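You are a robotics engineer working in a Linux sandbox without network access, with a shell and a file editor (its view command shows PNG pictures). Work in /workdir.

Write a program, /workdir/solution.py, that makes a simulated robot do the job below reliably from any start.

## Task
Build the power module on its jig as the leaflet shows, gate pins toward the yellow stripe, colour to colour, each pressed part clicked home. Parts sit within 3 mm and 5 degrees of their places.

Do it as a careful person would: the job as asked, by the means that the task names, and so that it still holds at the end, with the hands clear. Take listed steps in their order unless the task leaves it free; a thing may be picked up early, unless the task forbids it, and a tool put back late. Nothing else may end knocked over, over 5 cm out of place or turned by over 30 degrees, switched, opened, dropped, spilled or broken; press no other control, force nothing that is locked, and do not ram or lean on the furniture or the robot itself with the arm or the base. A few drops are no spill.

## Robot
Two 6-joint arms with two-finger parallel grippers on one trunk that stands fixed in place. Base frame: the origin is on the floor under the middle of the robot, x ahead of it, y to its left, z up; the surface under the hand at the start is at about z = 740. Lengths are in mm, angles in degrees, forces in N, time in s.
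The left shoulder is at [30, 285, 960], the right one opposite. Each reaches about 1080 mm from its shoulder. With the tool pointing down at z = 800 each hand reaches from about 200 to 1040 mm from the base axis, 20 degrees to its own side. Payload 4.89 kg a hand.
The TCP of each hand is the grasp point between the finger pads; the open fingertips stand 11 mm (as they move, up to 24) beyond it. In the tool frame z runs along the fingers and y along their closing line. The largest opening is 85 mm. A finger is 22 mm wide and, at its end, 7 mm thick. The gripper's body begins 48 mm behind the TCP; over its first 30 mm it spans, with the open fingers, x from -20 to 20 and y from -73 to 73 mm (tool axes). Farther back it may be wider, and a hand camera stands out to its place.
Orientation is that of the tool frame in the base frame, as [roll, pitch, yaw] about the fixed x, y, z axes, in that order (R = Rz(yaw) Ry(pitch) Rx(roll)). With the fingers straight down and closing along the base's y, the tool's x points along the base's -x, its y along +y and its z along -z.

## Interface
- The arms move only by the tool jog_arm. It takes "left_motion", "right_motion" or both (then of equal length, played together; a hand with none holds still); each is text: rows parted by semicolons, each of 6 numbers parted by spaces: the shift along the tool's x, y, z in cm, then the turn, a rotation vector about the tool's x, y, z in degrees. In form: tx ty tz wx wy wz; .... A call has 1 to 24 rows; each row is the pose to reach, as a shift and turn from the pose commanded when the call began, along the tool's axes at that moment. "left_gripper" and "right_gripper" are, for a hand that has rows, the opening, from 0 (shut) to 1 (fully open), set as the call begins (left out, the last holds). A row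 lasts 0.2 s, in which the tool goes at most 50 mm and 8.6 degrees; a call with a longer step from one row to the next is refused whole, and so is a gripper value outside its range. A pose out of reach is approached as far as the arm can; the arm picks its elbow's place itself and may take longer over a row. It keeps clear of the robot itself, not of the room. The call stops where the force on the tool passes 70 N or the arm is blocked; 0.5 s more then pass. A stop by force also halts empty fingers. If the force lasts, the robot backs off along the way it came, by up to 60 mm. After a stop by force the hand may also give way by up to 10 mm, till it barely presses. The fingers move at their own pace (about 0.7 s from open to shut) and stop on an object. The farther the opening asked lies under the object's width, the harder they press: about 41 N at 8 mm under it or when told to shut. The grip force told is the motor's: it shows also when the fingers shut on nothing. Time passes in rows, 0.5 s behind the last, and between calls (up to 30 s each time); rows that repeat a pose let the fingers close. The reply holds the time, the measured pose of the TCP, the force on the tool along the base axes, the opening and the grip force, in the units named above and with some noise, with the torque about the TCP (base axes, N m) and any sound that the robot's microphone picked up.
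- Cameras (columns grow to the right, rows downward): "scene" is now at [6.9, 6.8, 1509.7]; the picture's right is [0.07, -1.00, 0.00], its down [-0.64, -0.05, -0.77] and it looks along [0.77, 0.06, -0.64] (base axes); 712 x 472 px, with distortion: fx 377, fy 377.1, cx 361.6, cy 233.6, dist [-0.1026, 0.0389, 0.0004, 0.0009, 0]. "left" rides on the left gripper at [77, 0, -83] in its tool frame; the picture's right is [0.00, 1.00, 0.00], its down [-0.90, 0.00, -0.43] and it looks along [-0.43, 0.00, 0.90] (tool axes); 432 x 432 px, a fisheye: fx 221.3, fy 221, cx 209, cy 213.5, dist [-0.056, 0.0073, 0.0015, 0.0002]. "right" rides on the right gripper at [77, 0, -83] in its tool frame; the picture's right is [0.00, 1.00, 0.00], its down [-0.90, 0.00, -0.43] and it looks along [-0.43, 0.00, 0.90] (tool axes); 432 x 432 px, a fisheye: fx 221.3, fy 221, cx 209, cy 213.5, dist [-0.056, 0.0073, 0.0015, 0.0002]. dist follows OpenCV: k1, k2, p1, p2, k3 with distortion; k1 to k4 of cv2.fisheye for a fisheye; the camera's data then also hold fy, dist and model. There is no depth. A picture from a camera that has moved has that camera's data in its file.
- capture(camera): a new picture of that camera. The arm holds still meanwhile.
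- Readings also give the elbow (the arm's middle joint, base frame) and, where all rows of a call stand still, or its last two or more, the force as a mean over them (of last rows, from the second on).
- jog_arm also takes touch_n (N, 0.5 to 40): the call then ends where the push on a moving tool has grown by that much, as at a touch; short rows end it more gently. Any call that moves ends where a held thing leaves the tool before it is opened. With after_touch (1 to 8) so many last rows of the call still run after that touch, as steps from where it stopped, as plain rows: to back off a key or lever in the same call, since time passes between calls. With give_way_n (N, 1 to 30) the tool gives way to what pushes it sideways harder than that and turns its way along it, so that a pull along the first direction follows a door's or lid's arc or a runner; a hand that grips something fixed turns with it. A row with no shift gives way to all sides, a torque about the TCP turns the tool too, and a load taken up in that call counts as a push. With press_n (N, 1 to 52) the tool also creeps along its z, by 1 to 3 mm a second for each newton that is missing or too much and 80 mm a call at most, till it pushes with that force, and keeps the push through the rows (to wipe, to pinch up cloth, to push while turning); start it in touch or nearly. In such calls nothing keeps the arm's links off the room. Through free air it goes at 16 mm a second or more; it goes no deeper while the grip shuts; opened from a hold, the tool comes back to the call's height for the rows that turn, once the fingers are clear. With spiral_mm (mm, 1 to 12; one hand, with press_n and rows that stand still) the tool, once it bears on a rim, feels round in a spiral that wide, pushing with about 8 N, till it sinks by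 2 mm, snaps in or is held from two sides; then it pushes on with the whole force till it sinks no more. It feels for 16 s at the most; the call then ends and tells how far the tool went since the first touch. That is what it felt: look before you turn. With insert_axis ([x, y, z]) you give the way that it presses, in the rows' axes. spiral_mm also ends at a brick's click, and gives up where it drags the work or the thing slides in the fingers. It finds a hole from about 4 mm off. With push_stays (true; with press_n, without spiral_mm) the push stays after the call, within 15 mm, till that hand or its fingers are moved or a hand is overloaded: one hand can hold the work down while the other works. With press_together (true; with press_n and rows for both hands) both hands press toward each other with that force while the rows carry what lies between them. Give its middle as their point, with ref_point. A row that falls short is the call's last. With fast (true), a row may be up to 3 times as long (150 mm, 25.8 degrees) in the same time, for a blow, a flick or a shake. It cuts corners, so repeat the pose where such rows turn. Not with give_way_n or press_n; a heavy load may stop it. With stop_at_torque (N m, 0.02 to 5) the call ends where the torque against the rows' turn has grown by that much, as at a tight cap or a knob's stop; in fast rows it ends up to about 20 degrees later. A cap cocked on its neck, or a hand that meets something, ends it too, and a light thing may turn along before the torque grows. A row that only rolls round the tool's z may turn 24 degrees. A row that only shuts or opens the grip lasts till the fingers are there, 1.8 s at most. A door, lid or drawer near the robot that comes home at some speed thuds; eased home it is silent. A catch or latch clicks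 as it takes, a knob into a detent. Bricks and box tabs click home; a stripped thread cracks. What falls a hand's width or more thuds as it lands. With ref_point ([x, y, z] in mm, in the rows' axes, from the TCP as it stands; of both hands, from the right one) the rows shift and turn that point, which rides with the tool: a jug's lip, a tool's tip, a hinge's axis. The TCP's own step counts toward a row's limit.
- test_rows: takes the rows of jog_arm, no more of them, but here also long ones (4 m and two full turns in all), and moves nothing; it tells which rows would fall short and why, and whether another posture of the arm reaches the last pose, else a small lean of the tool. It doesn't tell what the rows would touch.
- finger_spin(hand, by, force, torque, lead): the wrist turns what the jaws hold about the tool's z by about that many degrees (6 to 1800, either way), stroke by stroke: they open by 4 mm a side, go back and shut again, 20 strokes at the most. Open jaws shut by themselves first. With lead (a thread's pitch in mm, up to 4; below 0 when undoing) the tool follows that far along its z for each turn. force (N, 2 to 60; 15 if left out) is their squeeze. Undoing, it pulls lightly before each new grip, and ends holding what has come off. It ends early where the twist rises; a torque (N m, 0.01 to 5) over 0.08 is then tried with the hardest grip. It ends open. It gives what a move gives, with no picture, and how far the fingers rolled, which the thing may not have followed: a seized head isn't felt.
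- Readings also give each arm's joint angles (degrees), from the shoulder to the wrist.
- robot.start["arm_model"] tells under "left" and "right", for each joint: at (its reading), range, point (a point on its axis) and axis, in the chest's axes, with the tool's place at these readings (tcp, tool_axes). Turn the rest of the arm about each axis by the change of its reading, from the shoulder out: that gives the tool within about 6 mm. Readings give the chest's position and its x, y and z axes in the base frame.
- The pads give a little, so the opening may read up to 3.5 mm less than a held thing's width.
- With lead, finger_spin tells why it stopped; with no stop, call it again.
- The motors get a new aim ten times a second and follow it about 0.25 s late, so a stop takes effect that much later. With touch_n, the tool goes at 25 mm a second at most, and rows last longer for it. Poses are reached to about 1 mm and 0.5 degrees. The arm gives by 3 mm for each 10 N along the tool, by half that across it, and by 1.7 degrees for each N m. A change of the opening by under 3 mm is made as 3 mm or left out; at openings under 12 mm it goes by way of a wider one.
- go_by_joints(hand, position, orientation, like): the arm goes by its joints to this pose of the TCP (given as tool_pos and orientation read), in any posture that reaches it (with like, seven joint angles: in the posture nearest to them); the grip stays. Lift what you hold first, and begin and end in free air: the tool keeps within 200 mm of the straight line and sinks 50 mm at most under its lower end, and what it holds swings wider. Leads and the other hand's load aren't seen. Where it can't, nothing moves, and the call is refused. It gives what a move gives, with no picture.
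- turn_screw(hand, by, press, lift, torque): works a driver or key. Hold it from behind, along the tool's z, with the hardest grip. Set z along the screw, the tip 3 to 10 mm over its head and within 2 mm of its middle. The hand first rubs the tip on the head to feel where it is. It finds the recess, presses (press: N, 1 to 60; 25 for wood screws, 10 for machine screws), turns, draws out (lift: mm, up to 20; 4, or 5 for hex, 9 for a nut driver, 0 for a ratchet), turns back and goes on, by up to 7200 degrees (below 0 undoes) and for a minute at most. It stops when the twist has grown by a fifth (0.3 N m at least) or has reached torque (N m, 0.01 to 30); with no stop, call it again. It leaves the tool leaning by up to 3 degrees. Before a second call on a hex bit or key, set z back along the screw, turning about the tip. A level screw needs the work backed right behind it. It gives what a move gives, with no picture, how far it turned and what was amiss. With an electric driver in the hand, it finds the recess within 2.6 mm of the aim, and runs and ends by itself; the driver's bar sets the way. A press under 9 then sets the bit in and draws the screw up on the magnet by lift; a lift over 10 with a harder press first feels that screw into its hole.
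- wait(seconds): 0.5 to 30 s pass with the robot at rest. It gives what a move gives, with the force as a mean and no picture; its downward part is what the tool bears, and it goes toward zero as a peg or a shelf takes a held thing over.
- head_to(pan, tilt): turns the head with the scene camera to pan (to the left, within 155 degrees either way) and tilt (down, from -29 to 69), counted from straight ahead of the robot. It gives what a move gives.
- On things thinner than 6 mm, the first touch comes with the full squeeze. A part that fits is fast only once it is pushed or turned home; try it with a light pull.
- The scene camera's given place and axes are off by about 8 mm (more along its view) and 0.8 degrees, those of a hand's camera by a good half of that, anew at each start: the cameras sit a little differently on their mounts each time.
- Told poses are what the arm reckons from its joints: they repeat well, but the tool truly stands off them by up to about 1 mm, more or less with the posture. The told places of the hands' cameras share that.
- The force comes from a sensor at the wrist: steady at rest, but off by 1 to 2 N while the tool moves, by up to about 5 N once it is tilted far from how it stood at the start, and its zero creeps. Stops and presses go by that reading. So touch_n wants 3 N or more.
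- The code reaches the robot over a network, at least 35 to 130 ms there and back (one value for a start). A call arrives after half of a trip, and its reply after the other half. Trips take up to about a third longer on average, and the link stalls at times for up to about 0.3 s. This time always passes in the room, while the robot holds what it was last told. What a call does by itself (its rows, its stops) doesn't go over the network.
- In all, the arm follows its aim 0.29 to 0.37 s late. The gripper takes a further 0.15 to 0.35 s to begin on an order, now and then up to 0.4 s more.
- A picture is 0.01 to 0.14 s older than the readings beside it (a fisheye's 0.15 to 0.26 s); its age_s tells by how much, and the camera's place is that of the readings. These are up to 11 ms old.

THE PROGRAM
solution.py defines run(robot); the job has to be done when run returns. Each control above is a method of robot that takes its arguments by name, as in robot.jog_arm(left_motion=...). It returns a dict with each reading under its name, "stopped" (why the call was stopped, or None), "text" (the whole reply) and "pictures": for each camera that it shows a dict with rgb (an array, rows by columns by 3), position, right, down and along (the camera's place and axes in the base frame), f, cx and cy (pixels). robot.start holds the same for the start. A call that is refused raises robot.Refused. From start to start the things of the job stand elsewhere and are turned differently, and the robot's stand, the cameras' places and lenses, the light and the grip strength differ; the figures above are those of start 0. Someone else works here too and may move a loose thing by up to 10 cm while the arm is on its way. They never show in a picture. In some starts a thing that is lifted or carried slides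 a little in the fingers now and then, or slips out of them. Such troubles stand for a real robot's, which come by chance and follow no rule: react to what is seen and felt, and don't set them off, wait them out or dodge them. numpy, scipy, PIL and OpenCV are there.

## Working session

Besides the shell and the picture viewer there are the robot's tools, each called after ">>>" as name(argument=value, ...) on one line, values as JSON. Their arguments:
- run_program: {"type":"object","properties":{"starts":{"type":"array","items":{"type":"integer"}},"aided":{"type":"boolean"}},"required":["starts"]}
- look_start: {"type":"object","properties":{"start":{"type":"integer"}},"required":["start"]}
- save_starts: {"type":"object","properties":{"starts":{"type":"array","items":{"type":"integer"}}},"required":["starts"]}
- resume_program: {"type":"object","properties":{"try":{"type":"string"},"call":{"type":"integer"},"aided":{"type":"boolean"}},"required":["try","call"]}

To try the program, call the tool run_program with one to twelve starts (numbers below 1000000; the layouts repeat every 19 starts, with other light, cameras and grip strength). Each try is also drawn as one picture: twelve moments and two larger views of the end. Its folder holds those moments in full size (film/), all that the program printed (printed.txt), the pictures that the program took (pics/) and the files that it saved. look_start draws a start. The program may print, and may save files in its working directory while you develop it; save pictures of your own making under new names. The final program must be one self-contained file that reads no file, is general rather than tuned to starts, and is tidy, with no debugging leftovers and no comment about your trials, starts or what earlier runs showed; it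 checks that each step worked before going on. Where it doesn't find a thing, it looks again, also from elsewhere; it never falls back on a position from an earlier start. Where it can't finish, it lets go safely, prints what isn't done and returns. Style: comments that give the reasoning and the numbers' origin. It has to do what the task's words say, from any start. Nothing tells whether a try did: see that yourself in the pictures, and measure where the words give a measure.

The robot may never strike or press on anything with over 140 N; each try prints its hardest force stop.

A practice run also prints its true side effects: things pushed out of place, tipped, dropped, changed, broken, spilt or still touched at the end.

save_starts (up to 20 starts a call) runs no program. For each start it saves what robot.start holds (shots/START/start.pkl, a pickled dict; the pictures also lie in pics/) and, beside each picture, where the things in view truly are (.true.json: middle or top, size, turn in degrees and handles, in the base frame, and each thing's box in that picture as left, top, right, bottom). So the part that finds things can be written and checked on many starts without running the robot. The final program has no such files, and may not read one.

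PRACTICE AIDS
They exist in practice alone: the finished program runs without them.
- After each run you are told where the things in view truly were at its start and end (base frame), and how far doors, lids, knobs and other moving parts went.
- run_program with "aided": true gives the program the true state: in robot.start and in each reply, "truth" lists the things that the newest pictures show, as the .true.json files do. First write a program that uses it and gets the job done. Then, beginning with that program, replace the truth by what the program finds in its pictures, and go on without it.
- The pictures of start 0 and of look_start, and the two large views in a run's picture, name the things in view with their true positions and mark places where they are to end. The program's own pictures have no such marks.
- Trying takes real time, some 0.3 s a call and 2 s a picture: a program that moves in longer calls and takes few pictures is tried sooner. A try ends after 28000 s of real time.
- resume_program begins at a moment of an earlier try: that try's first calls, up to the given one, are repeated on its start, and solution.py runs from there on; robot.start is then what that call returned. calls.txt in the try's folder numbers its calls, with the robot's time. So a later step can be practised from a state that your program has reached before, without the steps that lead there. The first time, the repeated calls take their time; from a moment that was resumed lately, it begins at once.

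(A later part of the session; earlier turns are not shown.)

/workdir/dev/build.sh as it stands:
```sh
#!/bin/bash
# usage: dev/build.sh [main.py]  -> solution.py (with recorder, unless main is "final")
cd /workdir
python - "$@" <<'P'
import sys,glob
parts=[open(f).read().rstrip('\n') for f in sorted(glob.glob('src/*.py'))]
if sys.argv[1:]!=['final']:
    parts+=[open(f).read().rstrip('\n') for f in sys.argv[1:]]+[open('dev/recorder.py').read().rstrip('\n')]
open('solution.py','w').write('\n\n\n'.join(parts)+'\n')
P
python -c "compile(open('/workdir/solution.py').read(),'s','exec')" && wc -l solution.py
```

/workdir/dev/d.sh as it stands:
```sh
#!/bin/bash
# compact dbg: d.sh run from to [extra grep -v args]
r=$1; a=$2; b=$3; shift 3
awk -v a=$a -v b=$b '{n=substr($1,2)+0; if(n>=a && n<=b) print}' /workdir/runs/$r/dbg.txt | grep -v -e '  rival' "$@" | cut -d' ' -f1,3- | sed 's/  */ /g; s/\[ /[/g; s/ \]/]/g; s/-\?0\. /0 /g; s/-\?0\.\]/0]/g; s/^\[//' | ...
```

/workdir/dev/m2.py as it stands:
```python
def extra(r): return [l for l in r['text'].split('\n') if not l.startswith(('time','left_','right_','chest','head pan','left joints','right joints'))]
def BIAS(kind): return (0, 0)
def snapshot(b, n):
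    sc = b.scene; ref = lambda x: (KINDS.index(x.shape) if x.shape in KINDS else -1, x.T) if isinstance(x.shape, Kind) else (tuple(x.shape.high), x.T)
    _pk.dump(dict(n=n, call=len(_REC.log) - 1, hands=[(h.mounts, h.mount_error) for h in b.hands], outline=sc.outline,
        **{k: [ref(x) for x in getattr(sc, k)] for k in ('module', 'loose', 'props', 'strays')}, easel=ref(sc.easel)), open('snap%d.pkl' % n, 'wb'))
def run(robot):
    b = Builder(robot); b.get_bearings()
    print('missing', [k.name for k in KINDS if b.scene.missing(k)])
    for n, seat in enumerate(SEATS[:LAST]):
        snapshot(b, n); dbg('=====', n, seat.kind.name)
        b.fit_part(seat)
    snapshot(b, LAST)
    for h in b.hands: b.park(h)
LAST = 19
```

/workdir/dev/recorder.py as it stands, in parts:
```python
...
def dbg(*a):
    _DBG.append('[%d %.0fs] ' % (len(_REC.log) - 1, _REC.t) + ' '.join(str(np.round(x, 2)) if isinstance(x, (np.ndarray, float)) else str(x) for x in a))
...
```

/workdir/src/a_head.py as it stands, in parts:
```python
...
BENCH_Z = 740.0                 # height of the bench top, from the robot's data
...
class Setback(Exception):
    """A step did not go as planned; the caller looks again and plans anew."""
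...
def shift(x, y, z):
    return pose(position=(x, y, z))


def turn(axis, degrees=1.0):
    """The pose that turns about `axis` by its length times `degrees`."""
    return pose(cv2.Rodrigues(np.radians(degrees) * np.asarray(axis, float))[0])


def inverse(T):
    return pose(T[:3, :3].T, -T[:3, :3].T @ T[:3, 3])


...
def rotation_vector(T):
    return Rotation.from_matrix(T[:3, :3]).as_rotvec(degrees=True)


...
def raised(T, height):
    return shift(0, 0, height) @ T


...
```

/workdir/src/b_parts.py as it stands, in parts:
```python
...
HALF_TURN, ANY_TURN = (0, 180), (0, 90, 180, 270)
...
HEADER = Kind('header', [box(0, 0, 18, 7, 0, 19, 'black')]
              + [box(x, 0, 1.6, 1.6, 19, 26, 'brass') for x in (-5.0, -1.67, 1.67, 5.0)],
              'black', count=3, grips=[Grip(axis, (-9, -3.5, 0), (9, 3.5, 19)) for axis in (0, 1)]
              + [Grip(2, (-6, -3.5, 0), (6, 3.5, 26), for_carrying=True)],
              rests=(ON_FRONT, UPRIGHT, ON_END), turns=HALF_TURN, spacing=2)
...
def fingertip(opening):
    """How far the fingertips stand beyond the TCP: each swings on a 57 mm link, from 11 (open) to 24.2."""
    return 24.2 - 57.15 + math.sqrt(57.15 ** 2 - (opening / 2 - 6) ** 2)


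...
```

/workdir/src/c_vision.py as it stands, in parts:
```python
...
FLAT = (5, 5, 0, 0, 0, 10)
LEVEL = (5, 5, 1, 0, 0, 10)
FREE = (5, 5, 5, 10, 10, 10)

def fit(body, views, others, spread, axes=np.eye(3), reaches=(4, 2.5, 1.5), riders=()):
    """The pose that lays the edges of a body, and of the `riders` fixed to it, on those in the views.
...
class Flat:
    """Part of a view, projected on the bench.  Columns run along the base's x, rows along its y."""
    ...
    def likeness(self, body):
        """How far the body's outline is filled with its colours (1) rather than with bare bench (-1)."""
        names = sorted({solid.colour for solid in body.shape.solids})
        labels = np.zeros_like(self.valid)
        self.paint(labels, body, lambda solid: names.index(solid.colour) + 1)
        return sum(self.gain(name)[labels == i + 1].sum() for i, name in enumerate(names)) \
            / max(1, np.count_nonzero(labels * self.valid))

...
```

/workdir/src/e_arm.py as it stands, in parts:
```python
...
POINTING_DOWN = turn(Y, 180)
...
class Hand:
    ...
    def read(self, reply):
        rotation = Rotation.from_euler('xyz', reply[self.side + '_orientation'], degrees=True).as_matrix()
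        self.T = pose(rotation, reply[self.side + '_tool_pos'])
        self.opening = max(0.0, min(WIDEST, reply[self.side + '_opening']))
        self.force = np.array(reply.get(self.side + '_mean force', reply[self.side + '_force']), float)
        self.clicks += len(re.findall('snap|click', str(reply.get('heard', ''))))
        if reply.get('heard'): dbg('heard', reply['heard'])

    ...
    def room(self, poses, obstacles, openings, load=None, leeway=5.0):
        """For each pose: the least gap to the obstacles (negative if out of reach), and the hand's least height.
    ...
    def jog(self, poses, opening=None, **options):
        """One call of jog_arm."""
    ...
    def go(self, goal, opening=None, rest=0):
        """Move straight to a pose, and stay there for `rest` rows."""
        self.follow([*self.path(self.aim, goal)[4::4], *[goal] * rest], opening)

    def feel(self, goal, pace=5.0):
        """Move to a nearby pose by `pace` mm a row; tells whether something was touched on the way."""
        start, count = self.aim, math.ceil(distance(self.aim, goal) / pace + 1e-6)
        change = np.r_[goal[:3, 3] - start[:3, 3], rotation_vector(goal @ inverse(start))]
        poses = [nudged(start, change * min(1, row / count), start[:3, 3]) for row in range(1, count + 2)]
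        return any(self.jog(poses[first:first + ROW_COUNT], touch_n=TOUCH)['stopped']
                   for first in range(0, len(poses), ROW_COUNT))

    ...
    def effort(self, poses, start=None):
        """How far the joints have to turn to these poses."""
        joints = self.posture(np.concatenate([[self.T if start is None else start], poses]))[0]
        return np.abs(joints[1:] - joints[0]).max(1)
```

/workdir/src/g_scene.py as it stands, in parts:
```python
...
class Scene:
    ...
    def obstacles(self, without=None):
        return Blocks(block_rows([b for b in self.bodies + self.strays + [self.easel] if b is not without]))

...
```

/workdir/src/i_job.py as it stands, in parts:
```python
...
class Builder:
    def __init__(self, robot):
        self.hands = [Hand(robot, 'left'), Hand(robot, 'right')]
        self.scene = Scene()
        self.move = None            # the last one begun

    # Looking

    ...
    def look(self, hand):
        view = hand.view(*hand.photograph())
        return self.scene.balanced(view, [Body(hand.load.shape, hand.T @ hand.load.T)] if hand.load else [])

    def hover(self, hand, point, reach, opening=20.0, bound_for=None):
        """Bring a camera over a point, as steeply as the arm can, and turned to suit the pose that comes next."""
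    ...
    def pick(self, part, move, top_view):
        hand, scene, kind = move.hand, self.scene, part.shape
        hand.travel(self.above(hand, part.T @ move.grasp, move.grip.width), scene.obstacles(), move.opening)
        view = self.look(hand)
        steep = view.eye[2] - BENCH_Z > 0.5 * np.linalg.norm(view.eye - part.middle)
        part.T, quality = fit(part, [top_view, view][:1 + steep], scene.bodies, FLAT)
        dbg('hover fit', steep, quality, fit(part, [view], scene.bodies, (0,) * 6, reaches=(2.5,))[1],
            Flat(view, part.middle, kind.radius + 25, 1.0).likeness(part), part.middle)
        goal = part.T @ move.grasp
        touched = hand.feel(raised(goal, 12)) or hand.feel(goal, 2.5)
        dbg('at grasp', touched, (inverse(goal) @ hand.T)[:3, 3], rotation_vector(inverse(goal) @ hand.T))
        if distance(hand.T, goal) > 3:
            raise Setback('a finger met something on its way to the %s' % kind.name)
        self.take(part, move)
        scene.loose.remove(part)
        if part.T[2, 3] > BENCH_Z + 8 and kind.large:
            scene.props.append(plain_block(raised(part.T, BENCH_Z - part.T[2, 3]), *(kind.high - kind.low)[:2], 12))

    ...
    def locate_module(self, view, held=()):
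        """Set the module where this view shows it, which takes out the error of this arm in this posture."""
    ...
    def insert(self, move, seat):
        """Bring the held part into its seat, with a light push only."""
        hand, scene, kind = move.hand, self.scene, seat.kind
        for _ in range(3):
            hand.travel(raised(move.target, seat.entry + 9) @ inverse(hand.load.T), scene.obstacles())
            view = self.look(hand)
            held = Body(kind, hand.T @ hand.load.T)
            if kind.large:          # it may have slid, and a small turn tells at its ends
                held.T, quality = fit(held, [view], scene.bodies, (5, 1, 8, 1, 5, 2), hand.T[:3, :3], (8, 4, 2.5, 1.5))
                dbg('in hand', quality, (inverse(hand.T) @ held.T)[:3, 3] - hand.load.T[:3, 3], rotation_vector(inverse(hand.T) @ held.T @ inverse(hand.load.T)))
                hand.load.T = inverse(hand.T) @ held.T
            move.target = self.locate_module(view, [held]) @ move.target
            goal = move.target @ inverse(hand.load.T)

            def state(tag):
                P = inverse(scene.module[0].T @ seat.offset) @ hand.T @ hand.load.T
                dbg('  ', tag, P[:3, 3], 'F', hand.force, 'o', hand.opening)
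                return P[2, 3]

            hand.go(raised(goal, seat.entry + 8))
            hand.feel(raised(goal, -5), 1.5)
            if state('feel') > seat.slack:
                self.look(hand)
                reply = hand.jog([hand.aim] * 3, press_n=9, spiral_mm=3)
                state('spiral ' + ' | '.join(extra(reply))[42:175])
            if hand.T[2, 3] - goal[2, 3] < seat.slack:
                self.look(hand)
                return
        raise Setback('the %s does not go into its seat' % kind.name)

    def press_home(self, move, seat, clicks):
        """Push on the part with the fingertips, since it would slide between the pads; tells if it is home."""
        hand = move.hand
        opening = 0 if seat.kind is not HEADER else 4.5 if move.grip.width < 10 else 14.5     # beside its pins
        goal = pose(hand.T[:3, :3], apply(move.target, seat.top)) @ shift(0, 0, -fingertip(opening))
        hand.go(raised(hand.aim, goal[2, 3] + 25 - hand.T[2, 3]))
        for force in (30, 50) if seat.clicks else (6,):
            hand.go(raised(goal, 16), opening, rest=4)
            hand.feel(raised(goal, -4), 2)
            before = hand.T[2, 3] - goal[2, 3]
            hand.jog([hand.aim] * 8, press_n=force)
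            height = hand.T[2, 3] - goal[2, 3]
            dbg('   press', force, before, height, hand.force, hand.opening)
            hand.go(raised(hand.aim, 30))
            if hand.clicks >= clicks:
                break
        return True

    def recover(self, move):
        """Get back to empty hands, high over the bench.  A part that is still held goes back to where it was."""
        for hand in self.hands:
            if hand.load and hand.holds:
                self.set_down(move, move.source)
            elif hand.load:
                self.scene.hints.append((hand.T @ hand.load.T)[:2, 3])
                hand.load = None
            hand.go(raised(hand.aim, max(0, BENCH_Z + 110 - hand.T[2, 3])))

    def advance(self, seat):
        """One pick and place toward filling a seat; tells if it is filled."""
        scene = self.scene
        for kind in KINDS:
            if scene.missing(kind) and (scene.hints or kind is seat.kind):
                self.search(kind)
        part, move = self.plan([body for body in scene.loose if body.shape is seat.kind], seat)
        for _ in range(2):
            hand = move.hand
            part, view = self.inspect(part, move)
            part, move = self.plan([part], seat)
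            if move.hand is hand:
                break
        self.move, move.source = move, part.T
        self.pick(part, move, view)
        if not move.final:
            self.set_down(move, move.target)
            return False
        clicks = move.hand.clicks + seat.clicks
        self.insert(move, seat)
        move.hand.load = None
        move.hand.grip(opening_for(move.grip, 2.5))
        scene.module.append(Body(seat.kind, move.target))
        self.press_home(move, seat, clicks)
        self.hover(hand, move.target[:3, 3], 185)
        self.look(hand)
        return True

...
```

View /tmp/a.png

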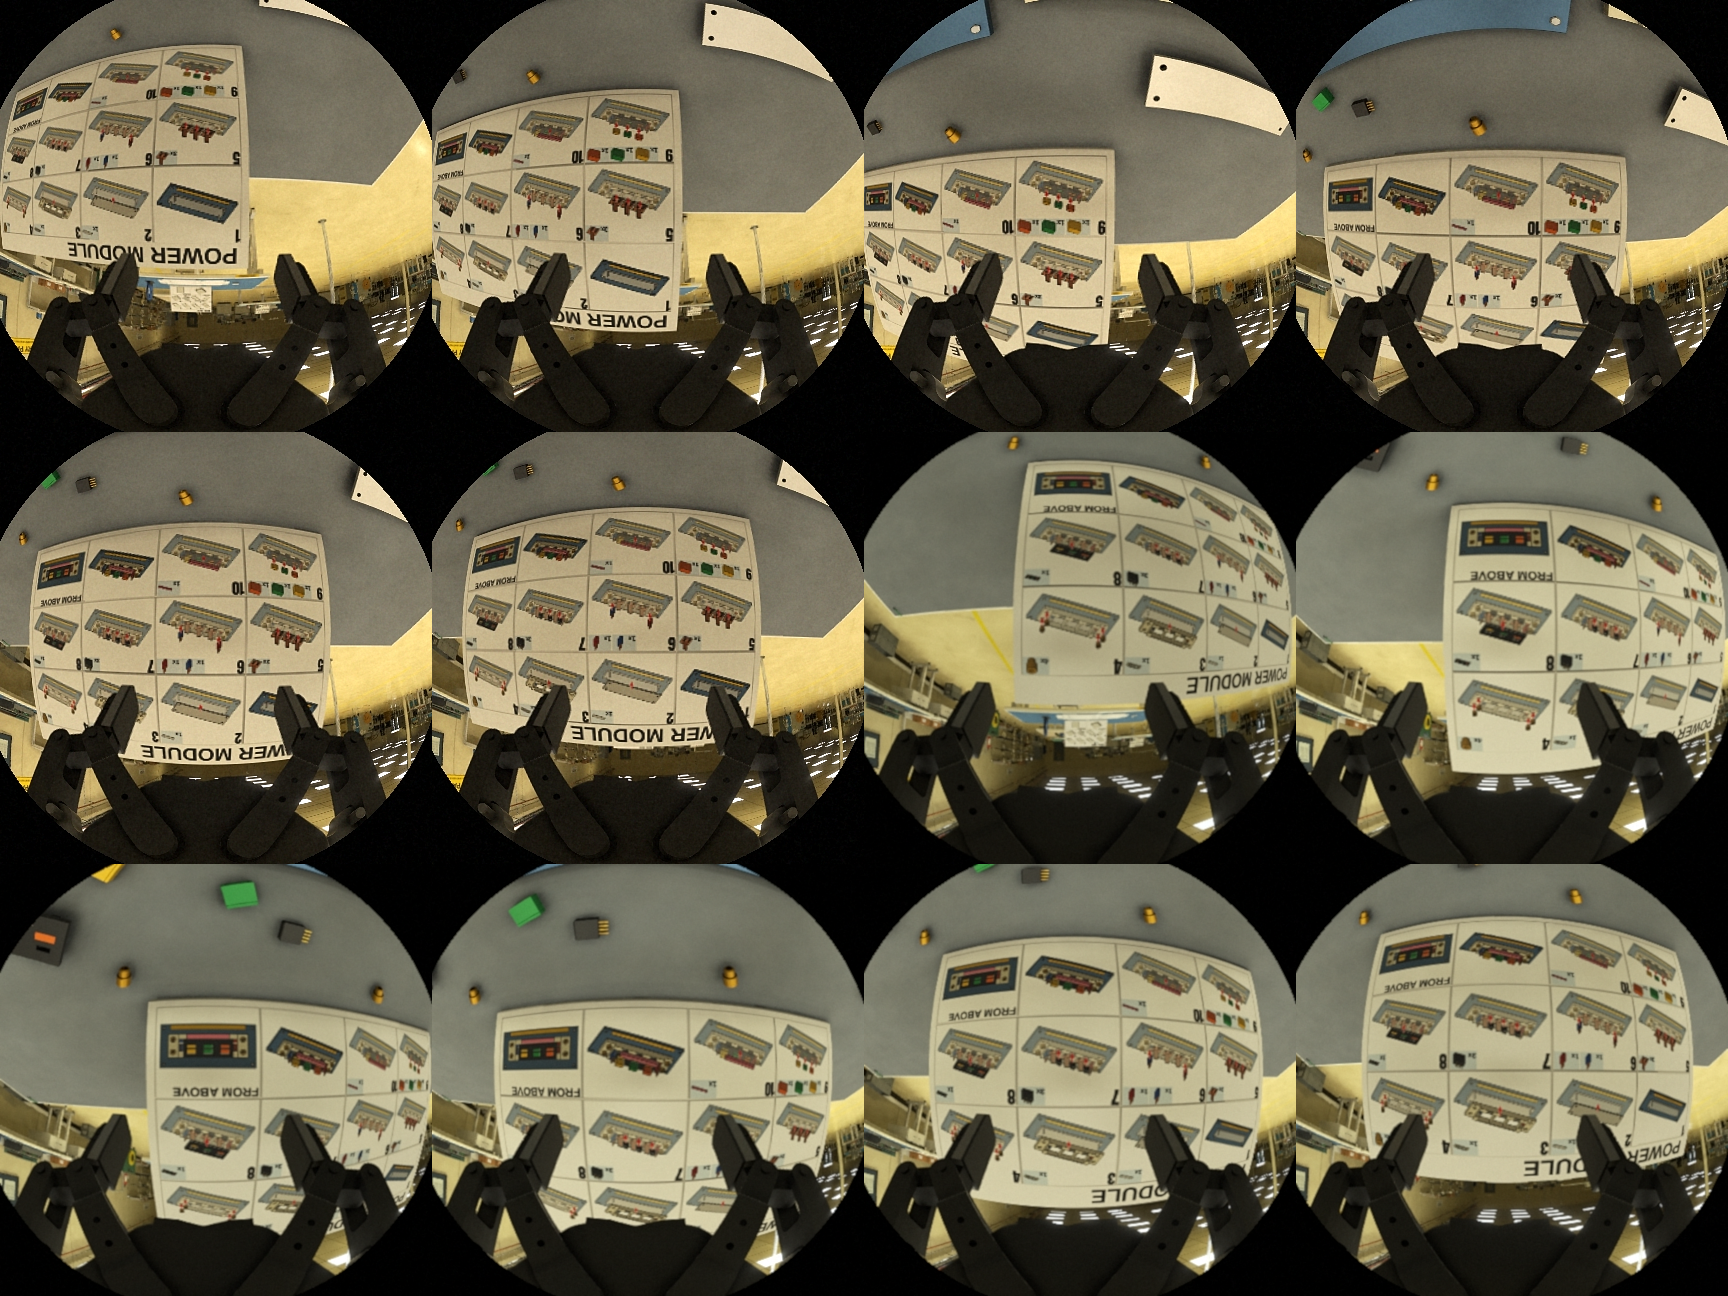

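```bash
cd /workdir && grep -h 'hover fit' runs/013*/dbg.txt | awk '{printf "%s %.2f/%.2f/%.2f; ", substr($5,1,1), $6,$7,$8} NR%8==0{print ""}'; echo; grep -n -i 'slipped\|no longer\|met something\|did not close' runs/01*/dbg.txt | cut -c1-140; cat /tmp/lg.py; dev/d.sh 013_start5 40 700 -e 'hover fit' -e 'at grasp' -e stray -e tracked | head -150 | cut -c1-110
```

```text
T 0.99/1.00/0.75; T 0.99/1.00/0.76; T 0.65/0.69/0.94; T 1.00/1.00/0.82; T 0.67/0.74/0.91; T 0.95/0.89/0.83; T 0.75/0.88/0.81; T 0.89/1.00/0.80; 
T 0.71/0.74/0.87; T 0.63/0.70/0.94; T 1.00/0.99/0.82; T 0.99/0.98/0.70; T 0.97/0.98/0.64; T 0.84/0.99/0.59; T 0.90/0.95/0.78; T 0.95/0.92/0.82; 
T 0.47/0.53/0.82; T 0.90/0.85/0.70; T 0.66/0.88/0.47; T 0.92/0.88/0.68; T 0.80/0.78/0.75; T 0.77/0.71/0.75; T 0.76/0.68/0.70; T 0.77/0.82/0.68; 
T 0.84/0.75/0.73; T 0.81/0.72/0.72; T 0.85/0.78/0.70; T 0.79/0.72/0.73; T 0.87/0.85/0.71; T 0.91/0.85/0.74; T 0.84/0.73/0.60; T 0.60/0.24/0.30; 
T 0.97/0.96/0.75; T 0.68/0.72/0.94; T 1.00/0.99/0.81; T 0.74/0.82/0.81; T 0.69/0.73/0.95; T 0.98/0.96/0.81; T 0.60/0.75/0.88; T 0.67/0.70/0.93; 
T 0.99/1.00/0.83; T 0.65/0.72/0.90; T 0.72/0.79/0.77; T 0.96/0.95/0.80; T 0.99/0.98/0.68; T 0.98/0.99/0.65; T 0.80/0.98/0.61; T 0.87/0.80/0.88; 
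T 0.91/0.92/0.85; T 0.49/0.51/0.81; T 0.93/0.90/0.70; T 0.99/0.99/0.75; T 0.65/0.87/0.44; T 0.91/0.89/0.68; T 0.89/0.90/0.67; T 0.91/0.92/0.68; 
T 0.94/0.90/0.67; T 0.84/0.78/0.68; T 0.93/0.88/0.71; T 0.84/0.90/0.71; T 0.91/0.87/0.70; T 0.86/0.93/0.68; T 0.92/0.86/0.71; T 0.90/0.85/0.68; 

runs/010_start4/dbg.txt:74:[127 216s] PRINT a finger met something on its way to the bushing
runs/010_start4/dbg.txt:105:[182 308s] PRINT a finger met something on its way to the bushing
runs/010_start4/dbg.txt:111:[192 323s] PRINT a finger met something on its way to the bushing
runs/010_start4/dbg.txt:118:[202 340s] PRINT a finger met something on its way to the bushing
runs/010_start4/dbg.txt:124:[212 355s] PRINT a finger met something on its way to the bushing
runs/012_start2/dbg.txt:295:[466 760s] PRINT the header is no longer where it was
runs/012_start2/dbg.txt:309:[508 832s] PRINT the header is no longer where it was
runs/012_start2/dbg.txt:316:[534 875s] PRINT the header is no longer where it was
runs/012_start2/dbg.txt:320:[561 922s] PRINT the header is no longer where it was
runs/012_start2/dbg.txt:325:[588 970s] PRINT the header is no longer where it was
runs/012_start2/dbg.txt:329:[614 1013s] PRINT the header is no longer where it was
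runs/012_start2/dbg.txt:334:[641 1061s] PRINT the header is no longer where it was
runs/012_start2/dbg.txt:338:[668 1109s] PRINT the header is no longer where it was
runs/012_start4/dbg.txt:310:[499 822s] PRINT the header is no longer where it was
runs/012_start4/dbg.txt:321:[541 893s] PRINT the header is no longer where it was
runs/012_start4/dbg.txt:332:[583 963s] PRINT the header is no longer where it was
runs/012_start4/dbg.txt:343:[628 1050s] PRINT the header is no longer where it was
runs/013_start2/dbg.txt:190:[355 656s] PRINT the red terminal is no longer where it was
runs/013_start5/dbg.txt:106:[187 387s] PRINT the bushing slipped out of the fingers
runs/013_start5/dbg.txt:246:[475 910s] PRINT the header slipped out of the fingers
import pickle,sys,numpy as np
L=pickle.load(open('/workdir/runs/%s/log.pkl'%sys.argv[1],'rb'))
side=sys.argv[4] if len(sys.argv)>4 else 'left'
for i in range(int(sys.argv[2]),int(sys.argv[3])+1):
    n,kw,r=L[i]
    k={a:(b if not a.endswith('motion') else '%d rows, last %s'%(b.count(';')+1,' '.join('%.2f'%float(v) for v in b.split(';')[-1].split()))) for a,b in kw.items()}
    ex=[l for l in r.get('text','').split('\n') if not l.startswith(('time','left_','right_','chest','head pan','left joints','right joints'))]
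    print(i,n[:3],k,r.get('time'),r.get(side+'_tool_pos'),r.get(side+'_orientation'),'F',r.get(side+'_force'),r.get(side+'_opening'),r.get(side+'_finger_force'),[e[:150] for e in ex])
55 cal left [-0.55 -0.98 -0.04] [-0.06 0.59 0.15] [819.82 49.86 740] slips [0.32 0.18 0.09]
55 PRINT missing []
55 ===== 0 baseplate
55 plan baseplate stops 0 left w 52.0 lean 0.0 0.0 to [819.82 49.86 758.] merit 2.27 2
58 plan baseplate stops 0 left w 52.0 lean 0.0 0.0 to [819.82 49.86 758.] merit 0.64 2
67 in hand 0.97 [0.35 -0.09 1.64] [-0.22 0.2 0.27]
67 module 0.99 [0.15 0.35 0] 0.02
69 feel [-0.23 0.45 -1.34] F [-0.7 -1. -1.3] o 51.9
75 press 6 -0.28 -0.38 [-1.18 0.55 5.4] 0.0
78 ===== 1 frame
78 plan frame stops 0 left w 59.0 lean 0.0 0.0 to [819.97 50.21 761.] merit 2.17 2
80 plan frame stops 0 left w 59.0 lean 0.0 0.0 to [819.97 50.21 761.] merit 2.23 2
89 in hand 0.21 [-3.95 -0.21 -1.27] [-0.5 -7.94 0.16]
89 module 0.97 [-0.01 -0.14 0] 0.08
91 feel [-0.26 -0.39 9.47] F [0.2 -0.4 1.3] o 58.8
93 spiral [-0.4, 4.0, -5.8] [-2.91 -0.61 3.59] F [-1.19 1.66 5.83] o 59.1
97 in hand 0.24 [-5.08 -0.46 0.66] [2.52 -3.85 0.49]
97 module 1.0 [0.27 0.14 0] -0.01
99 feel [0.22 0.78 13.95] F [0 -0.2 -0.6] o 58.8
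101 spiral [-0.1, -2.0, -5.0] | stopped in row 3 (left hand): it sank and bears again, or is held from two sid
105 in hand 0.23 [-3.51 0.13 -1.09] [-0.23 -2.91 -0.23]
105 module 1.0 [-0.06 0.08 0] 0.0
107 feel [-0.05 0.32 13.86] F [-0.1 0.4 -0.8] o 58.8
109 spiral [0.1, -1.4, -1.0] [3.26 -0.02 6.72] F [-0.35 0.79 6.05] o 58.8
109 PRINT the frame does not go into its seat
113 set down True 5.53 [-0.1 -0.4 -1.]
116 plan frame stops 0 left w 59.0 lean 0.0 0.0 to [820.19 50.29 761.] merit 2.23 2
119 plan frame stops 0 left w 59.0 lean 0.0 0.0 to [820.19 50.29 761.] merit 2.22 2
128 in hand 0.89 [-0.2 -0.22 0.2] [-0.55 0.18 0.15]
128 module 0.97 [-0.5 0.11 0] -0.17
130 feel [0.05 0.6 -0.6] F [0.1 0.2 1.] o 58.8
136 press 6 -0.28 -0.38 [-1.43 0.11 5.76] 0.0
139 ===== 2 bushing
139 plan bushing stops 1 left w 13.8 lean 45.0 45.0 to [700 140 740] merit 2.82 25
142 plan bushing stops 1 left w 13.8 lean 52.5 37.5 to [700 140 740] merit 2.8 25
153 set down True -0.58 [-0.3 0.7 -0.6]
154 plan bushing stops 0 left w 13.8 lean 0.0 0.0 to [836.21 138.3 763.] merit 2.14 2
158 plan bushing stops 0 left w 13.8 lean 0.0 0.0 to [836.21 138.3 763.] merit 2.14 2
166 module 0.79 [0.56 -0.13 0] -0.17
168 feel [-0.05 -0.21 10.6] F [-0.1 1. 0.6] o 13.2
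170 spiral [-2.3, 0.7, -0.5] | stopped in row 3 (left hand): it sank and bears again, or is held from two side
176 heard snap
176 press 30 0.92 -0.18 [-6.47 1.89 23.96] 0.0
179 ===== 3 bushing
179 plan bushing stops 1 left w 13.8 lean 30.0 60.0 to [700 -4. 740] merit 2.39 17
181 plan bushing stops 1 left w 13.8 lean 30.0 60.0 to [700 -4. 740] merit 2.36 17
187 PRINT the bushing slipped out of the fingers
191 plan bushing stops 1 left w 13.8 lean 45.0 45.0 to [724. 224. 740] merit 2.96 25
193 plan bushing stops 1 left w 13.8 lean 45.0 45.0 to [724. 224. 740] merit 2.97 25
204 set down True -0.3 [0.6 0.7 -0.5]
205 plan bushing stops 0 left w 13.8 lean 0.0 0.0 to [803.45 -37.59 763.] merit 2.14 2
208 plan bushing stops 0 left w 13.8 lean 0.0 0.0 to [803.45 -37.59 763.] merit 2.14 2
216 module 0.79 [-0.16 0.15 0] 0.7
218 feel [-0.13 0.23 6.8] F [-0.1 -0.3 0.2] o 14.1
220 spiral [-1.6, -0.2, 0.1] | stopped in row 3 (left hand): it sank and bears again, or is held from two side
226 heard snap
226 press 30 1.02 -0.28 [-5.87 3.28 23.34] 0.0
229 ===== 4 bushing
229 plan bushing stops 2 left w 18.0 lean 0.0 0.0 to [767.79 240.5 746.9] merit 3.52 167
232 plan bushing stops 2 left w 18.0 lean 0.0 0.0 to [767.79 240.5 746.9] merit 2.26 167
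242 set down True 0.2 [0 -0.1 0.1]
243 plan bushing stops 1 left w 13.8 lean 45.0 45.0 to [760 236. 740] merit 3.02 24
246 plan bushing stops 1 left w 13.8 lean 45.0 45.0 to [760 236. 740] merit 3.01 24
256 set down True -0.21 [2.2 0.6 1.7]
257 plan bushing stops 0 left w 13.8 lean 0.0 0.0 to [803.8 138.36 763.] merit 2.14 2
261 plan bushing stops 0 left w 13.8 lean 0.0 0.0 to [803.8 138.36 763.] merit 2.14 2
270 module 0.85 [-0.44 -0.83 0] -0.59
272 feel [-0.1 0.3 1.61] F [0 -0.1 -0.4] o 13.5
278 heard snap
278 press 30 1.02 -0.18 [-5.41 2.19 24.12] 0.0
281 ===== 5 bushing
281 plan bushing stops 2 left w 18.0 lean 7.5 7.5 to [760 -181. 746.9] merit 2.31 167
283 plan bushing stops 2 left w 13.8 lean 0.0 0.0 to [769. -172. 746.9] merit 3.31 167
294 set down True 0.2 [-0.5 -0.7 0.1]
295 plan bushing stops 1 right w 13.8 lean 45.0 45.0 to [760 -172. 740] merit 2.84 22
300 plan bushing stops 1 right w 13.8 lean 45.0 45.0 to [760 -172. 740] merit 2.83 22
311 set down True 0.5 [2.3 1.6 1.5]
312 plan bushing stops 0 right w 13.8 lean 0.0 0.0 to [835.01 -38.53 763.] merit 2.14 2
316 plan bushing stops 0 right w 13.8 lean 0.0 0.0 to [835.01 -38.53 763.] merit 2.14 2
325 module 0.86 [1.08 0.06 0] 0.27
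327 feel [-0.36 -0.3 1.59] F [-0.1 0.3 1.1] o 14.1
333 heard snap
333 press 30 1.52 0.42 [-6.2 -2.64 23.83] 0.0
336 ===== 6 substrate
336 plan substrate stops 0 left w 2.5 lean 0.0 0.0 to [825.52 91.83 763.] merit 2.18 2
339 plan substrate stops 0 left w 2.5 lean 0.0 0.0 to [825.52 91.83 763.] merit 2.18 2
348 module 0.93 [-0.48 0.5 0] -0.19
350 feel [0.32 0.03 -0.4] F [-0.3 -0.2 0.3] o 2.7
356 press 6 -0.58 -0.88 [-1.55 0.27 5.36] 0.0
359 ===== 7 substrate
359 plan substrate stops 0 left w 2.5 lean 0.0 0.0 to [824.94 50.12 763.] merit 2.18 2
361 plan substrate stops 0 left w 2.5 lean 0.0 0.0 to [824.94 50.12 763.] merit 2.18 2
370 module 0.96 [0.37 -0.31 0] -0.02
372 feel [0.19 0.09 -0.1] F [-0.7 -0.1 0.3] o 2.7
378 press 6 -0.48 -0.78 [-1.46 0.41 5.33] 0.0
381 ===== 8 substrate
381 plan substrate stops 0 left w 2.5 lean 0.0 0.0 to [825.06 7.61 763.] merit 2.18 2
383 plan substrate stops 0 left w 2.5 lean 0.0 0.0 to [825.06 7.61 763.] merit 2.18 2
392 module 0.95 [-0.15 -0.5 0] 0.05
394 feel [-0.22 0.18 0.12] F [-0.5 0.1 0.6] o 2.7
400 press 6 -0.58 -0.78 [-1.35 0.66 5.54] 0.0
403 ===== 9 red terminal
403 plan red terminal stops 0 left w 18.0 lean 0.0 0.0 to [825.52 117.91 769.] merit 1.94 2
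405 plan red terminal stops 0 left w 18.0 lean 0.0 0.0 to [825.52 117.91 769.] merit 1.94 2
415 module 0.94 [-0.33 0.44 0] 0.09
417 feel [-0.18 -0.05 1.4] F [-0.1 0.5 0.6] o 18.0
423 heard snap
423 press 30 0.82 -0.78 [-3.71 0.99 23.55] 0.0
426 ===== 10 blue terminal
426 plan blue terminal stops 0 left w 18.0 lean 0.0 0.0 to [824.58 -18.84 769.] merit 1.94 2
428 plan blue terminal stops 0 left w 18.0 lean 0.0 0.0 to [824.58 -18.84 769.] merit 1.94 2
438 module 0.93 [0.07 -0.4 0] -0.04
440 feel [0.12 -0.09 9.2] F [-0.3 0.4 -0.3] o 18.0
442 heard snap
442 spiral [0.1, 0.2, -8.9] | heard: snap | stopped in row 3 (left hand): it sank and bears again, or is held 
448 press 30 -0.38 -0.88 [-6.09 2.96 24.1] 0.0
451 ===== 11 header
451 plan header stops 1 right w 18.0 lean 52.5 37.5 to [712. -208. 740] merit 0.82 20
454 plan header stops 1 right w 18.0 lean 52.5 37.5 to [712. -208. 740] merit 0.83 20
464 set down True -0.01 [-1.6 -1. 0]
465 plan header stops 0 right w 7.0 lean 0.0 0.0 to [797.49 91.68 769.] merit 1.71 2
468 plan header stops 0 right w 7.0 lean 0.0 0.0 to [797.49 91.68 769.] merit 1.71 2
475 PRINT the header slipped out of the fingers
480 plan header stops 0 left w 7.0 lean 0.0 0.0 to [797.49 91.68 769.] merit 1.78 2
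482 plan header stops 0 left w 7.0 lean 0.0 0.0 to [797.49 91.68 769.] merit 1.78 2
491 module 0.93 [-0.26 0.33 0] -0.02
493 feel [0.39 -0.11 1.2] F [-0.1 0.2 1.1] o 7.2
499 heard snap
499 press 30 0.92 -0.58 [-6.87 2.55 23.87] 1.2
504 ===== 12 header
504 plan header stops 1 right w 18.0 lean 45.0 45.0 to [760 -136. 740] merit 0.89 18
507 plan header stops 1 right w 18.0 lean 45.0 45.0 to [760 -136. 740] merit 0.89 18
518 set down True -0.16 [2.4 1.1 2.6]
519 plan header stops 0 right w 7.0 lean 0.0 0.0 to [797.05 49.81 769.] merit 1.78 2
522 plan header stops 0 right w 7.0 lean 0.0 0.0 to [797.05 49.81 769.] merit 1.78 2
530 module 0.45 [0.77 0.11 0] 0.17
530 PRINT the module does not look as it should
534 set down True 0.0 [-0.3 0.6 1.7]
536 plan header stops 0 right w 7.0 lean 0.0 0.0 to [797.05 49.81 769.] merit 1.78 2
538 plan header stops 0 right w 7.0 lean 0.0 0.0 to [797.05 49.81 769.] merit 1.78 2
546 module 0.49 [0.21 0.08 0] 0.18
546 PRINT the module does not look as it should
550 set down True 0.1 [-0.4 1. 1.1]
552 plan header stops 0 right w 7.0 lean 0.0 0.0 to [797.05 49.81 769.] merit 1.78 2
554 plan header stops 0 right w 7.0 lean 0.0 0.0 to [797.05 49.81 769.] merit 1.78 2
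562 module 0.45 [0.51 -0.09 0] 0.11
562 PRINT the module does not look as it should
566 set down True -0.1 [0.3 0.6 0.9]
568 plan header stops 0 right w 7.0 lean 0.0 0.0 to [797.05 49.81 769.] merit 1.78 2
570 plan header stops 0 right w 7.0 lean 0.0 0.0 to [797.05 49.81 769.] merit 1.78 2
```

```bash
cd /workdir && python /tmp/lg.py 013_start5 184 188 left | cut -c1-420; python /tmp/lg.py 013_start5 472 476 right | cut -c1-420; dev/d.sh 013_start5 183 195 ; dev/d.sh 013_start5 470 484; python /tmp/lg.py 013_start2 130 142 left | cut -c1-330
```

```text
184 jog {'touch_n': 3.5, 'left_motion': '8 rows, last 1.75 -0.14 2.99 -0.58 0.03 -1.06'} 381.9 [904.9, 80.6, 779.9] [179.9, 30.0, -136.4] F [0.5, 0.2, 1.2] 22.8 0.1 []
185 jog {'touch_n': 3.5, 'left_motion': '6 rows, last 0.62 0.01 1.03 0.01 0.00 -0.03'} 383.9 [904.3, 80.2, 767.7] [-180.0, 30.0, -136.4] F [1.4, 0.1, 1.1] 22.8 0.0 []
186 jog {'left_motion': '1 rows, last 0.00 0.00 0.00 0.00 0.00 0.00', 'left_gripper': 0.0} 385.2 [904.3, 80.2, 767.7] [-180.0, 30.0, -136.4] F [1.0, 0.2, 1.5] 14.1 41.0 []
187 jog {'left_motion': '2 rows, last -2.71 -0.00 -4.70 0.03 -0.00 0.04'} 386.6 [904.3, 80.2, 822.5] [179.9, 30.0, -136.4] F [1.1, 0.2, 0.5] 0.0 33.2 ['stopped in row 2 (left hand): the held thing left the tool; the commanded pose is now the measured one']
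188 jog {'left_motion': '1 rows, last -1.38 0.00 -2.38 -0.00 0.00 -0.00'} 387.6 [904.3, 79.9, 850.2] [-180.0, 30.0, -136.4] F [1.1, 0.6, 0.7] 0.0 32.7 []
472 jog {'touch_n': 3.5, 'right_motion': '6 rows, last -0.01 0.01 1.20 0.07 -0.07 -0.06'} 905.9 [711.5, -208.8, 776.2] [179.8, -0.2, -149.9] F [0.4, -0.4, 0.8] 15.6 0.0 []
473 jog {'right_motion': '1 rows, last 0.00 0.00 0.00 0.00 0.00 0.00', 'right_gripper': 0.0} 907.5 [711.4, -208.8, 776.3] [-179.7, 0.0, -149.6] F [0.5, -0.3, 0.6] 7.2 41.2 []
474 jog {'right_motion': '2 rows, last 0.04 -0.01 -5.80 0.24 -0.04 -0.12'} 908.7 [711.5, -208.7, 833.7] [-179.7, 0.0, -149.6] F [-0.4, 0.1, 0.3] 7.2 40.3 []
475 jog {'right_motion': '8 rows, last -22.59 21.49 -0.12 -0.27 -0.16 -59.35'} 910.5 [763.0, -27.2, 833.2] [-179.6, -0.3, -113.7] F [-0.2, 0.5, 0.1] 0.0 33.1 ['stopped in row 5 (right hand): the held thing left the tool; the commanded pose is now the measured one']
476 jog {'left_motion': '1 rows, last 0.00 0.00 0.00 -0.00 -0.00 -0.00'} 911.4 [763.1, -27.5, 833.4] [-179.6, -0.1, -113.8] F [-0.2, 0.0, 0.3] 0.0 32.7 []
183 hover fit True 0.74 0.82 0.81 [914.32 89.85 746.9]
185 at grasp False [0.18 -0.05 0.14] [0.06 0 0.1]
187 PRINT the bushing slipped out of the fingers
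191 stray 880.42 65.12 11.31 6.79
191 plan bushing stops 1 left w 13.8 lean 45.0 45.0 to [724. 224. 740] merit 2.96 25
193 plan bushing stops 1 left w 13.8 lean 45.0 45.0 to [724. 224. 740] merit 2.97 25
195 hover fit True 0.69 0.73 0.95 [696.86 306.58 746.9]
470 hover fit True 0.93 0.9 0.7 [711.99 -208.26 753.]
472 at grasp False [0.7 -0.22 -0.55] [-0.2 0.2 0.19]
475 PRINT the header slipped out of the fingers
480 stray 860.32 -222.98 9.04 36.15
480 plan header stops 0 left w 7.0 lean 0.0 0.0 to [797.49 91.68 769.] merit 1.78 2
482 tracked 1.0
482 stray 836.67 -236.65 15.5 9.86
482 plan header stops 0 left w 7.0 lean 0.0 0.0 to [797.49 91.68 769.] merit 1.78 2
484 hover fit True 0.99 0.99 0.75 [734.51 -129.46 753.]
130 jog {'left_motion': '7 rows, last 10.70 -17.16 -0.25 -0.07 -0.01 -20.19'} 267.4 [836.6, 91.0, 824.2] [-179.8, 0.2, -89.9] F [0.0, 0.0, -0.2] 14.1 43.0 []
131 cap {'camera': 'left'} None None None F None None None ['taken']
132 jog {'left_motion': '1 rows, last 0.04 0.01 0.09 -0.07 0.07 0.11'} 268.5 [837.7, 90.1, 823.1] [-179.8, 0.2, -89.9] F [-0.1, 0.3, 0.2] 14.1 43.0 []
133 jog {'touch_n': 3.5, 'left_motion': '21 rows, last -0.01 0.05 2.98 -0.07 0.07 0.08'} 271.2 [836.8, 90.2, 811.9] [-179.8, 0.2, -89.9] F [0.2, -0.3, -0.4] 14.1 42.7 ["stopped in row 11 (left hand): the force on the tool changed by as much as was asked; the commanded pose now lies on the row's line, as far along as t"]
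134 cap {'camera': 'left'} None None None F None None None ['taken']
135 jog {'press_n': 9, 'spiral_mm': 3, 'left_motion': '3 rows, last 0.00 0.00 0.00 0.00 0.00 0.00'} 277.7 [835.1, 90.4, 800.1] [-179.0, -0.3, -90.4] F [0.8, -0.5, 0.3] 14.1 42.7 ['the left tool went since the first touch: [-1.5, 0.2, 0.1]', 'stopped in row 3 (left hand): it sank and bears again, or is held from two sides; the co
136 cap {'camera': 'left'} None None None F None None None ['taken']
137 jog {'left_motion': '1 rows, last 0.00 0.00 0.00 0.00 0.00 0.00', 'left_gripper': np.float64(0.2211764705882353)} 279.0 [835.1, 90.5, 800.0] [-179.0, -0.3, -90.4] F [0.2, -0.5, 0.0] 18.7 0.0 []
138 jog {'left_motion': '1 rows, last 0.02 -0.05 -2.99 -0.00 0.00 0.00'} 279.8 [834.6, 90.5, 829.3] [-179.0, -0.3, -90.4] F [0.1, 0.0, -0.9] 18.7 0.1 []
139 jog {'left_motion': '5 rows, last 0.19 -0.10 0.89 0.00 -0.00 -0.00', 'left_gripper': 0.0} 281.5 [835.7, 88.5, 821.6] [-179.0, -0.3, -90.4] F [0.2, -0.2, 0.1] 0.0 35.1 []
140 jog {'touch_n': 3.5, 'left_motion': '12 rows, last -0.01 0.02 2.02 0.00 0.00 0.00'} 284.3 [836.0, 88.5, 806.1] [-179.0, -0.3, -90.4] F [0.0, 0.2, 1.0] 0.0 34.2 ["stopped in row 11 (left hand): the force on the tool changed by as much as was asked; the commanded pose now lies on the row's line, as far along as t"]
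141 jog {'press_n': 30, 'left_motion': '8 rows, last 0.00 0.00 0.00 0.00 0.00 0.00'} 286.5 [836.3, 88.3, 804.9] [-178.9, -0.3, -90.4] F [-7.8, 3.2, 31.2] 0.0 34.8 ['heard: snap']
142 jog {'left_motion': '1 rows, last 0.02 -0.06 -3.00 0.00 -0.00 -0.00'} 287.4 [836.3, 88.5, 816.9] [-179.1, -0.3, -90.4] F [0.0, 0.0, -0.9] 0.0 33.8 []
```

```bash
cd /workdir && python - <<'E'
import re
p='src/i_job.py'; s=open(p).read()
a=s.index("    def press_home(self"); b=s.index("    def recover(self")
s=s[:a]+'''    def press_home(self, move, seat, clicks):
        """Push on the part with the fingertips, since it would slide between the pads; tells if it is home."""
        hand = move.hand
        opening, yaws = (13.5, (90, 270)) if seat.kind is HEADER else (0, ANY_TURN)     # one fingertip each side of the pins
        goals = np.array([move.target @ shift(*seat.top) @ turn(Z, yaw) @ POINTING_DOWN @ shift(0, 0, -fingertip(opening))
                          for yaw in yaws])
        gap = hand.room(goals, self.scene.obstacles(), (opening,))[0]
        goal = goals[np.argmin(hand.effort(goals) - 60 * np.clip(gap, -9, 4) + 999 * (gap < 0))]
        hand.go(raised(hand.aim, max(goal[2, 3] + 25, BENCH_Z + 92) - hand.T[2, 3]))
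        hand.go(raised(goal, hand.aim[2, 3] - goal[2, 3]), opening, rest=4)
        for force in (30, 50) if seat.clicks else (6,):
            hand.go(raised(goal, 12), rest=1)
            hand.feel(raised(goal, -4), 2)
            before = hand.T[2, 3] - goal[2, 3]
            hand.jog([hand.aim] * 8, press_n=force)
            height = hand.T[2, 3] - goal[2, 3]
            dbg('   press', force, before, height, hand.force, hand.opening, gap)
            hand.go(raised(hand.aim, 30))
            if hand.clicks >= clicks:
                break
        return True

    def check(self, hand, part):
        view = self.look(hand)
        self.locate_module(view)
        T, quality = fit(part, [view], self.scene.bodies, FLAT)
        T2, quality2 = fit(part, [view], self.scene.bodies, FREE)
        dbg('check', quality, (inverse(part.T) @ T)[:3, 3], rotation_vector(inverse(part.T) @ T)[2], 'free', quality2, (inverse(part.T) @ T2)[:3, 3], rotation_vector(inverse(part.T) @ T2))

'''+s[b:]
s=s.replace('''        self.hover(hand, move.target[:3, 3], 185)
        self.look(hand)
''','''        self.check(hand, scene.module[-1])
        self.hover(hand, move.target[:3, 3], 185)
        self.check(hand, scene.module[-1])
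''')
s=s.replace('''        dbg('hover fit', steep, quality, fit(part, [view], scene.bodies, (0,) * 6, reaches=(2.5,))[1],
            Flat(view, part.middle, kind.radius + 25, 1.0).likeness(part), part.middle)
''','''        evidence = fit(part, [view], scene.bodies, HELD_FAST, reaches=(2.5,))[1] \\
            + Flat(view, part.middle, kind.radius + 25, 1.0).likeness(part)
        dbg('hover fit', steep, quality, evidence, part.middle)
        if evidence < 0.85 and np.linalg.norm(part.middle - self.doubted) > 3:
            self.doubted = part.middle      # if it is found at this very place again, the doubt was idle
            raise Setback('the %s seems to have been moved' % kind.name)
''')
s=s.replace('''        self.move = None            # the last one begun
''','''        self.move = None            # the last one begun
        self.doubted = np.zeros(3)  # where a part last failed to show under the hand
''')
s=s.replace('''            if hand.T[2, 3] - goal[2, 3] < seat.slack:
''','''            if -3 < hand.T[2, 3] - goal[2, 3] < seat.slack or hand.clicks > clicks:
''').replace('''        hand, scene, kind = move.hand, self.scene, seat.kind
        for _ in range(3):
''','''        hand, scene, kind, clicks = move.hand, self.scene, seat.kind, move.hand.clicks
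        for _ in range(3):
''')
open(p,'w').write(s)
p='src/c_vision.py'; s=open(p).read()
s=s.replace("LEVEL = (5, 5, 1, 0, 0, 10)\n","HELD_FAST = (0, 0, 0, 0, 0, 0)\n")
open(p,'w').write(s)
E
grep -n LEVEL src/*.py; dev/build.sh dev/m2.py
```

```text
1664 solution.py
```

>>> run_program(starts=[2,4])

```text
start 2: the program ran to its end; ended at 1048 s after 462 calls; force stops 0; side effects: none; picture: runs/014_start2/film.png
truly, at the start (base frame, mm): module baseplate middle [944.0, 327.0, 754.0], turned -119.0 degrees; case frame middle [807.0, 311.0, 749.0], turned 84.0 degrees; die substrate middle [703.0, 429.0, 758.0], turned -159.0 degrees; die substrate middle [744.0, 160.0, 758.0], turned -17.0 degrees; die substrate middle [689.0, 22.0, 758.0], turned 97.0 degrees; corner bushing middle [678.0, 290.0, 747.0], turned -63.0 degrees; corner bushing middle [707.0, -56.0, 747.0], turned 149.0 degrees; corner bushing middle [742.0, -154.0, 747.0], turned -112.0 degrees; corner bushing middle [747.0, -47.0, 747.0], turned 94.0 degrees; gate pin header middle [869.0, -497.0, 743.0], turned -51.0 degrees; gate pin header middle [713.0, -309.0, 743.0], turned 79.0 degrees; gate pin header middle [822.0, -328.0, 743.0], turned 47.0 degrees; red supply terminal middle [798.0, -133.0, 759.0], turned -94.0 degrees; blue supply terminal middle [666.0, -203.0, 759.0], turned -109.0 degrees; module lid middle [916.0, -257.0, 755.0], turned -102.0 degrees; orange lug cover middle [650.0, -413.0, 745.0], turned 136.0 degrees
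truly, at the end (base frame, mm): module baseplate middle [820.0, 0.0, 760.0], turned 90.0 degrees; case frame middle [820.0, 0.0, 770.0], turned -90.0 degrees; die substrate middle [824.0, 42.0, 781.0], turned -90.0 degrees; die substrate middle [824.0, -42.0, 782.0], turned -90.0 degrees; die substrate middle [824.0, 0.0, 781.0], turned -90.0 degrees; corner bushing middle [836.0, 88.0, 772.0], turned 145.0 degrees; corner bushing middle [804.0, 88.0, 772.0], turned 103.0 degrees; corner bushing middle [804.0, -88.0, 772.0], turned 91.0 degrees; corner bushing middle [836.0, -88.0, 772.0], turned 24.0 degrees; gate pin header middle [797.0, 42.0, 782.0], turned 90.0 degrees; gate pin header middle [822.0, -328.0, 743.0], turned 47.0 degrees; red supply terminal middle [824.0, 68.0, 788.0], turned -89.0 degrees; blue supply terminal middle [824.0, -68.0, 788.0], turned 90.0 degrees; module lid middle [916.0, -257.0, 755.0], turned -102.0 degrees; orange lug cover middle [650.0, -413.0, 745.0], turned 136.0 degrees; green lug cover middle [790.0, -226.0, 745.0], turned -24.0 degrees
missing []
the right arm stopped on its way: stopped in row 1 (right hand): the held thing left the tool; the commanded pose is now the measured one
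no way was found to take the header
no way was found to take the header
no way was found to take the header
no way was found to take the header
no way was found to take the header
no way was found to take the header
no way was found to take the header
no way was found to take the header
no way was found to take the header
no way was found to take the header
CRASH Traceback (most recent call last):
  File "solution.py", line 1660, in run
    try: _inner(_REC)
         ~~~~~~^^^^^^
  File "solution.py", line 1626, in run
    b.fit_part(seat)
    ~~~~~~~~~~^^^^^^
  File "solution.py", line 1604, in fit_part
    raise Setback('gave up')
<run_path>.Setback: gave up

start 4: the program ran to its end; ended at 1194 s after 526 calls; force stops 0; side effects: pm header1 is still touched; picture: runs/014_start4/film.png
truly, at the start (base frame, mm): module baseplate middle [903.0, 242.0, 754.0], turned -96.0 degrees; case frame middle [776.0, 243.0, 749.0], turned -64.0 degrees; die substrate middle [654.0, 203.0, 758.0], turned 173.0 degrees; die substrate middle [739.0, 417.0, 758.0], turned 170.0 degrees; die substrate middle [682.0, -105.0, 758.0], turned -44.0 degrees; corner bushing middle [757.0, -134.0, 747.0], turned -12.0 degrees; corner bushing middle [656.0, 80.0, 747.0], turned 61.0 degrees; corner bushing middle [889.0, 11.0, 747.0], turned 62.0 degrees; corner bushing middle [873.0, 119.0, 747.0], turned 84.0 degrees; gate pin header middle [770.0, -261.0, 743.0], turned 85.0 degrees; gate pin header middle [658.0, -470.0, 743.0], turned 27.0 degrees; gate pin header middle [744.0, -92.0, 743.0], turned 168.0 degrees; red supply terminal middle [842.0, -247.0, 759.0], turned -116.0 degrees; blue supply terminal middle [762.0, -301.0, 759.0], turned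 -76.0 degrees; module lid middle [937.0, -335.0, 755.0], turned -66.0 degrees; orange lug cover middle [931.0, -475.0, 745.0], turned 97.0 degrees
truly, at the end (base frame, mm): module baseplate middle [820.0, -50.0, 760.0], turned 90.0 degrees; case frame middle [815.0, -47.0, 799.0], turned -89.0 degrees; die substrate middle [824.0, -50.0, 781.0], turned -90.0 degrees; die substrate middle [824.0, -8.0, 781.0], turned -90.0 degrees; die substrate middle [824.0, -92.0, 781.0], turned -90.0 degrees; corner bushing middle [799.0, 40.0, 814.0], turned 112.0 degrees; corner bushing middle [830.0, 41.0, 808.0], turned -2.0 degrees; corner bushing middle [833.0, -134.0, 789.0], turned 145.0 degrees; corner bushing middle [801.0, -135.0, 795.0], turned 144.0 degrees; gate pin header middle [770.0, -261.0, 743.0], turned 85.0 degrees; gate pin header middle [794.0, -7.0, 819.0], turned -89.0 degrees; gate pin header middle [744.0, -92.0, 743.0], turned 168.0 degrees; red supply terminal middle [822.0, 19.0, 823.0], turned 90.0 degrees; blue supply terminal middle [824.0, -117.0, 808.0], turned 90.0 degrees; module lid middle [937.0, -335.0, 755.0], turned -66.0 degrees; green lug cover middle [918.0, -104.0, 745.0], turned -176.0 degrees
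missing []
no way was found to take the bushing
no way was found to take the bushing
no way was found to take the bushing
no way was found to take the bushing
the module does not look as it should
no way was found to take the header
no way was found to take the header
no way was found to take the header
no way was found to take the header
no way was found to take the header
no way was found to take the header
no way was found to take the header
no way was found to take the header
no way was found to take the header
no way was found to take the header
CRASH Traceback (most recent call last):
  File "solution.py", line 1660, in run
    try: _inner(_REC)
         ~~~~~~^^^^^^
  File "solution.py", line 1626, in run
    b.fit_part(seat)
    ~~~~~~~~~~^^^^^^
  File "solution.py", line 1604, in fit_part
    raise Setback('gave up')
<run_path>.Setback: gave up
```

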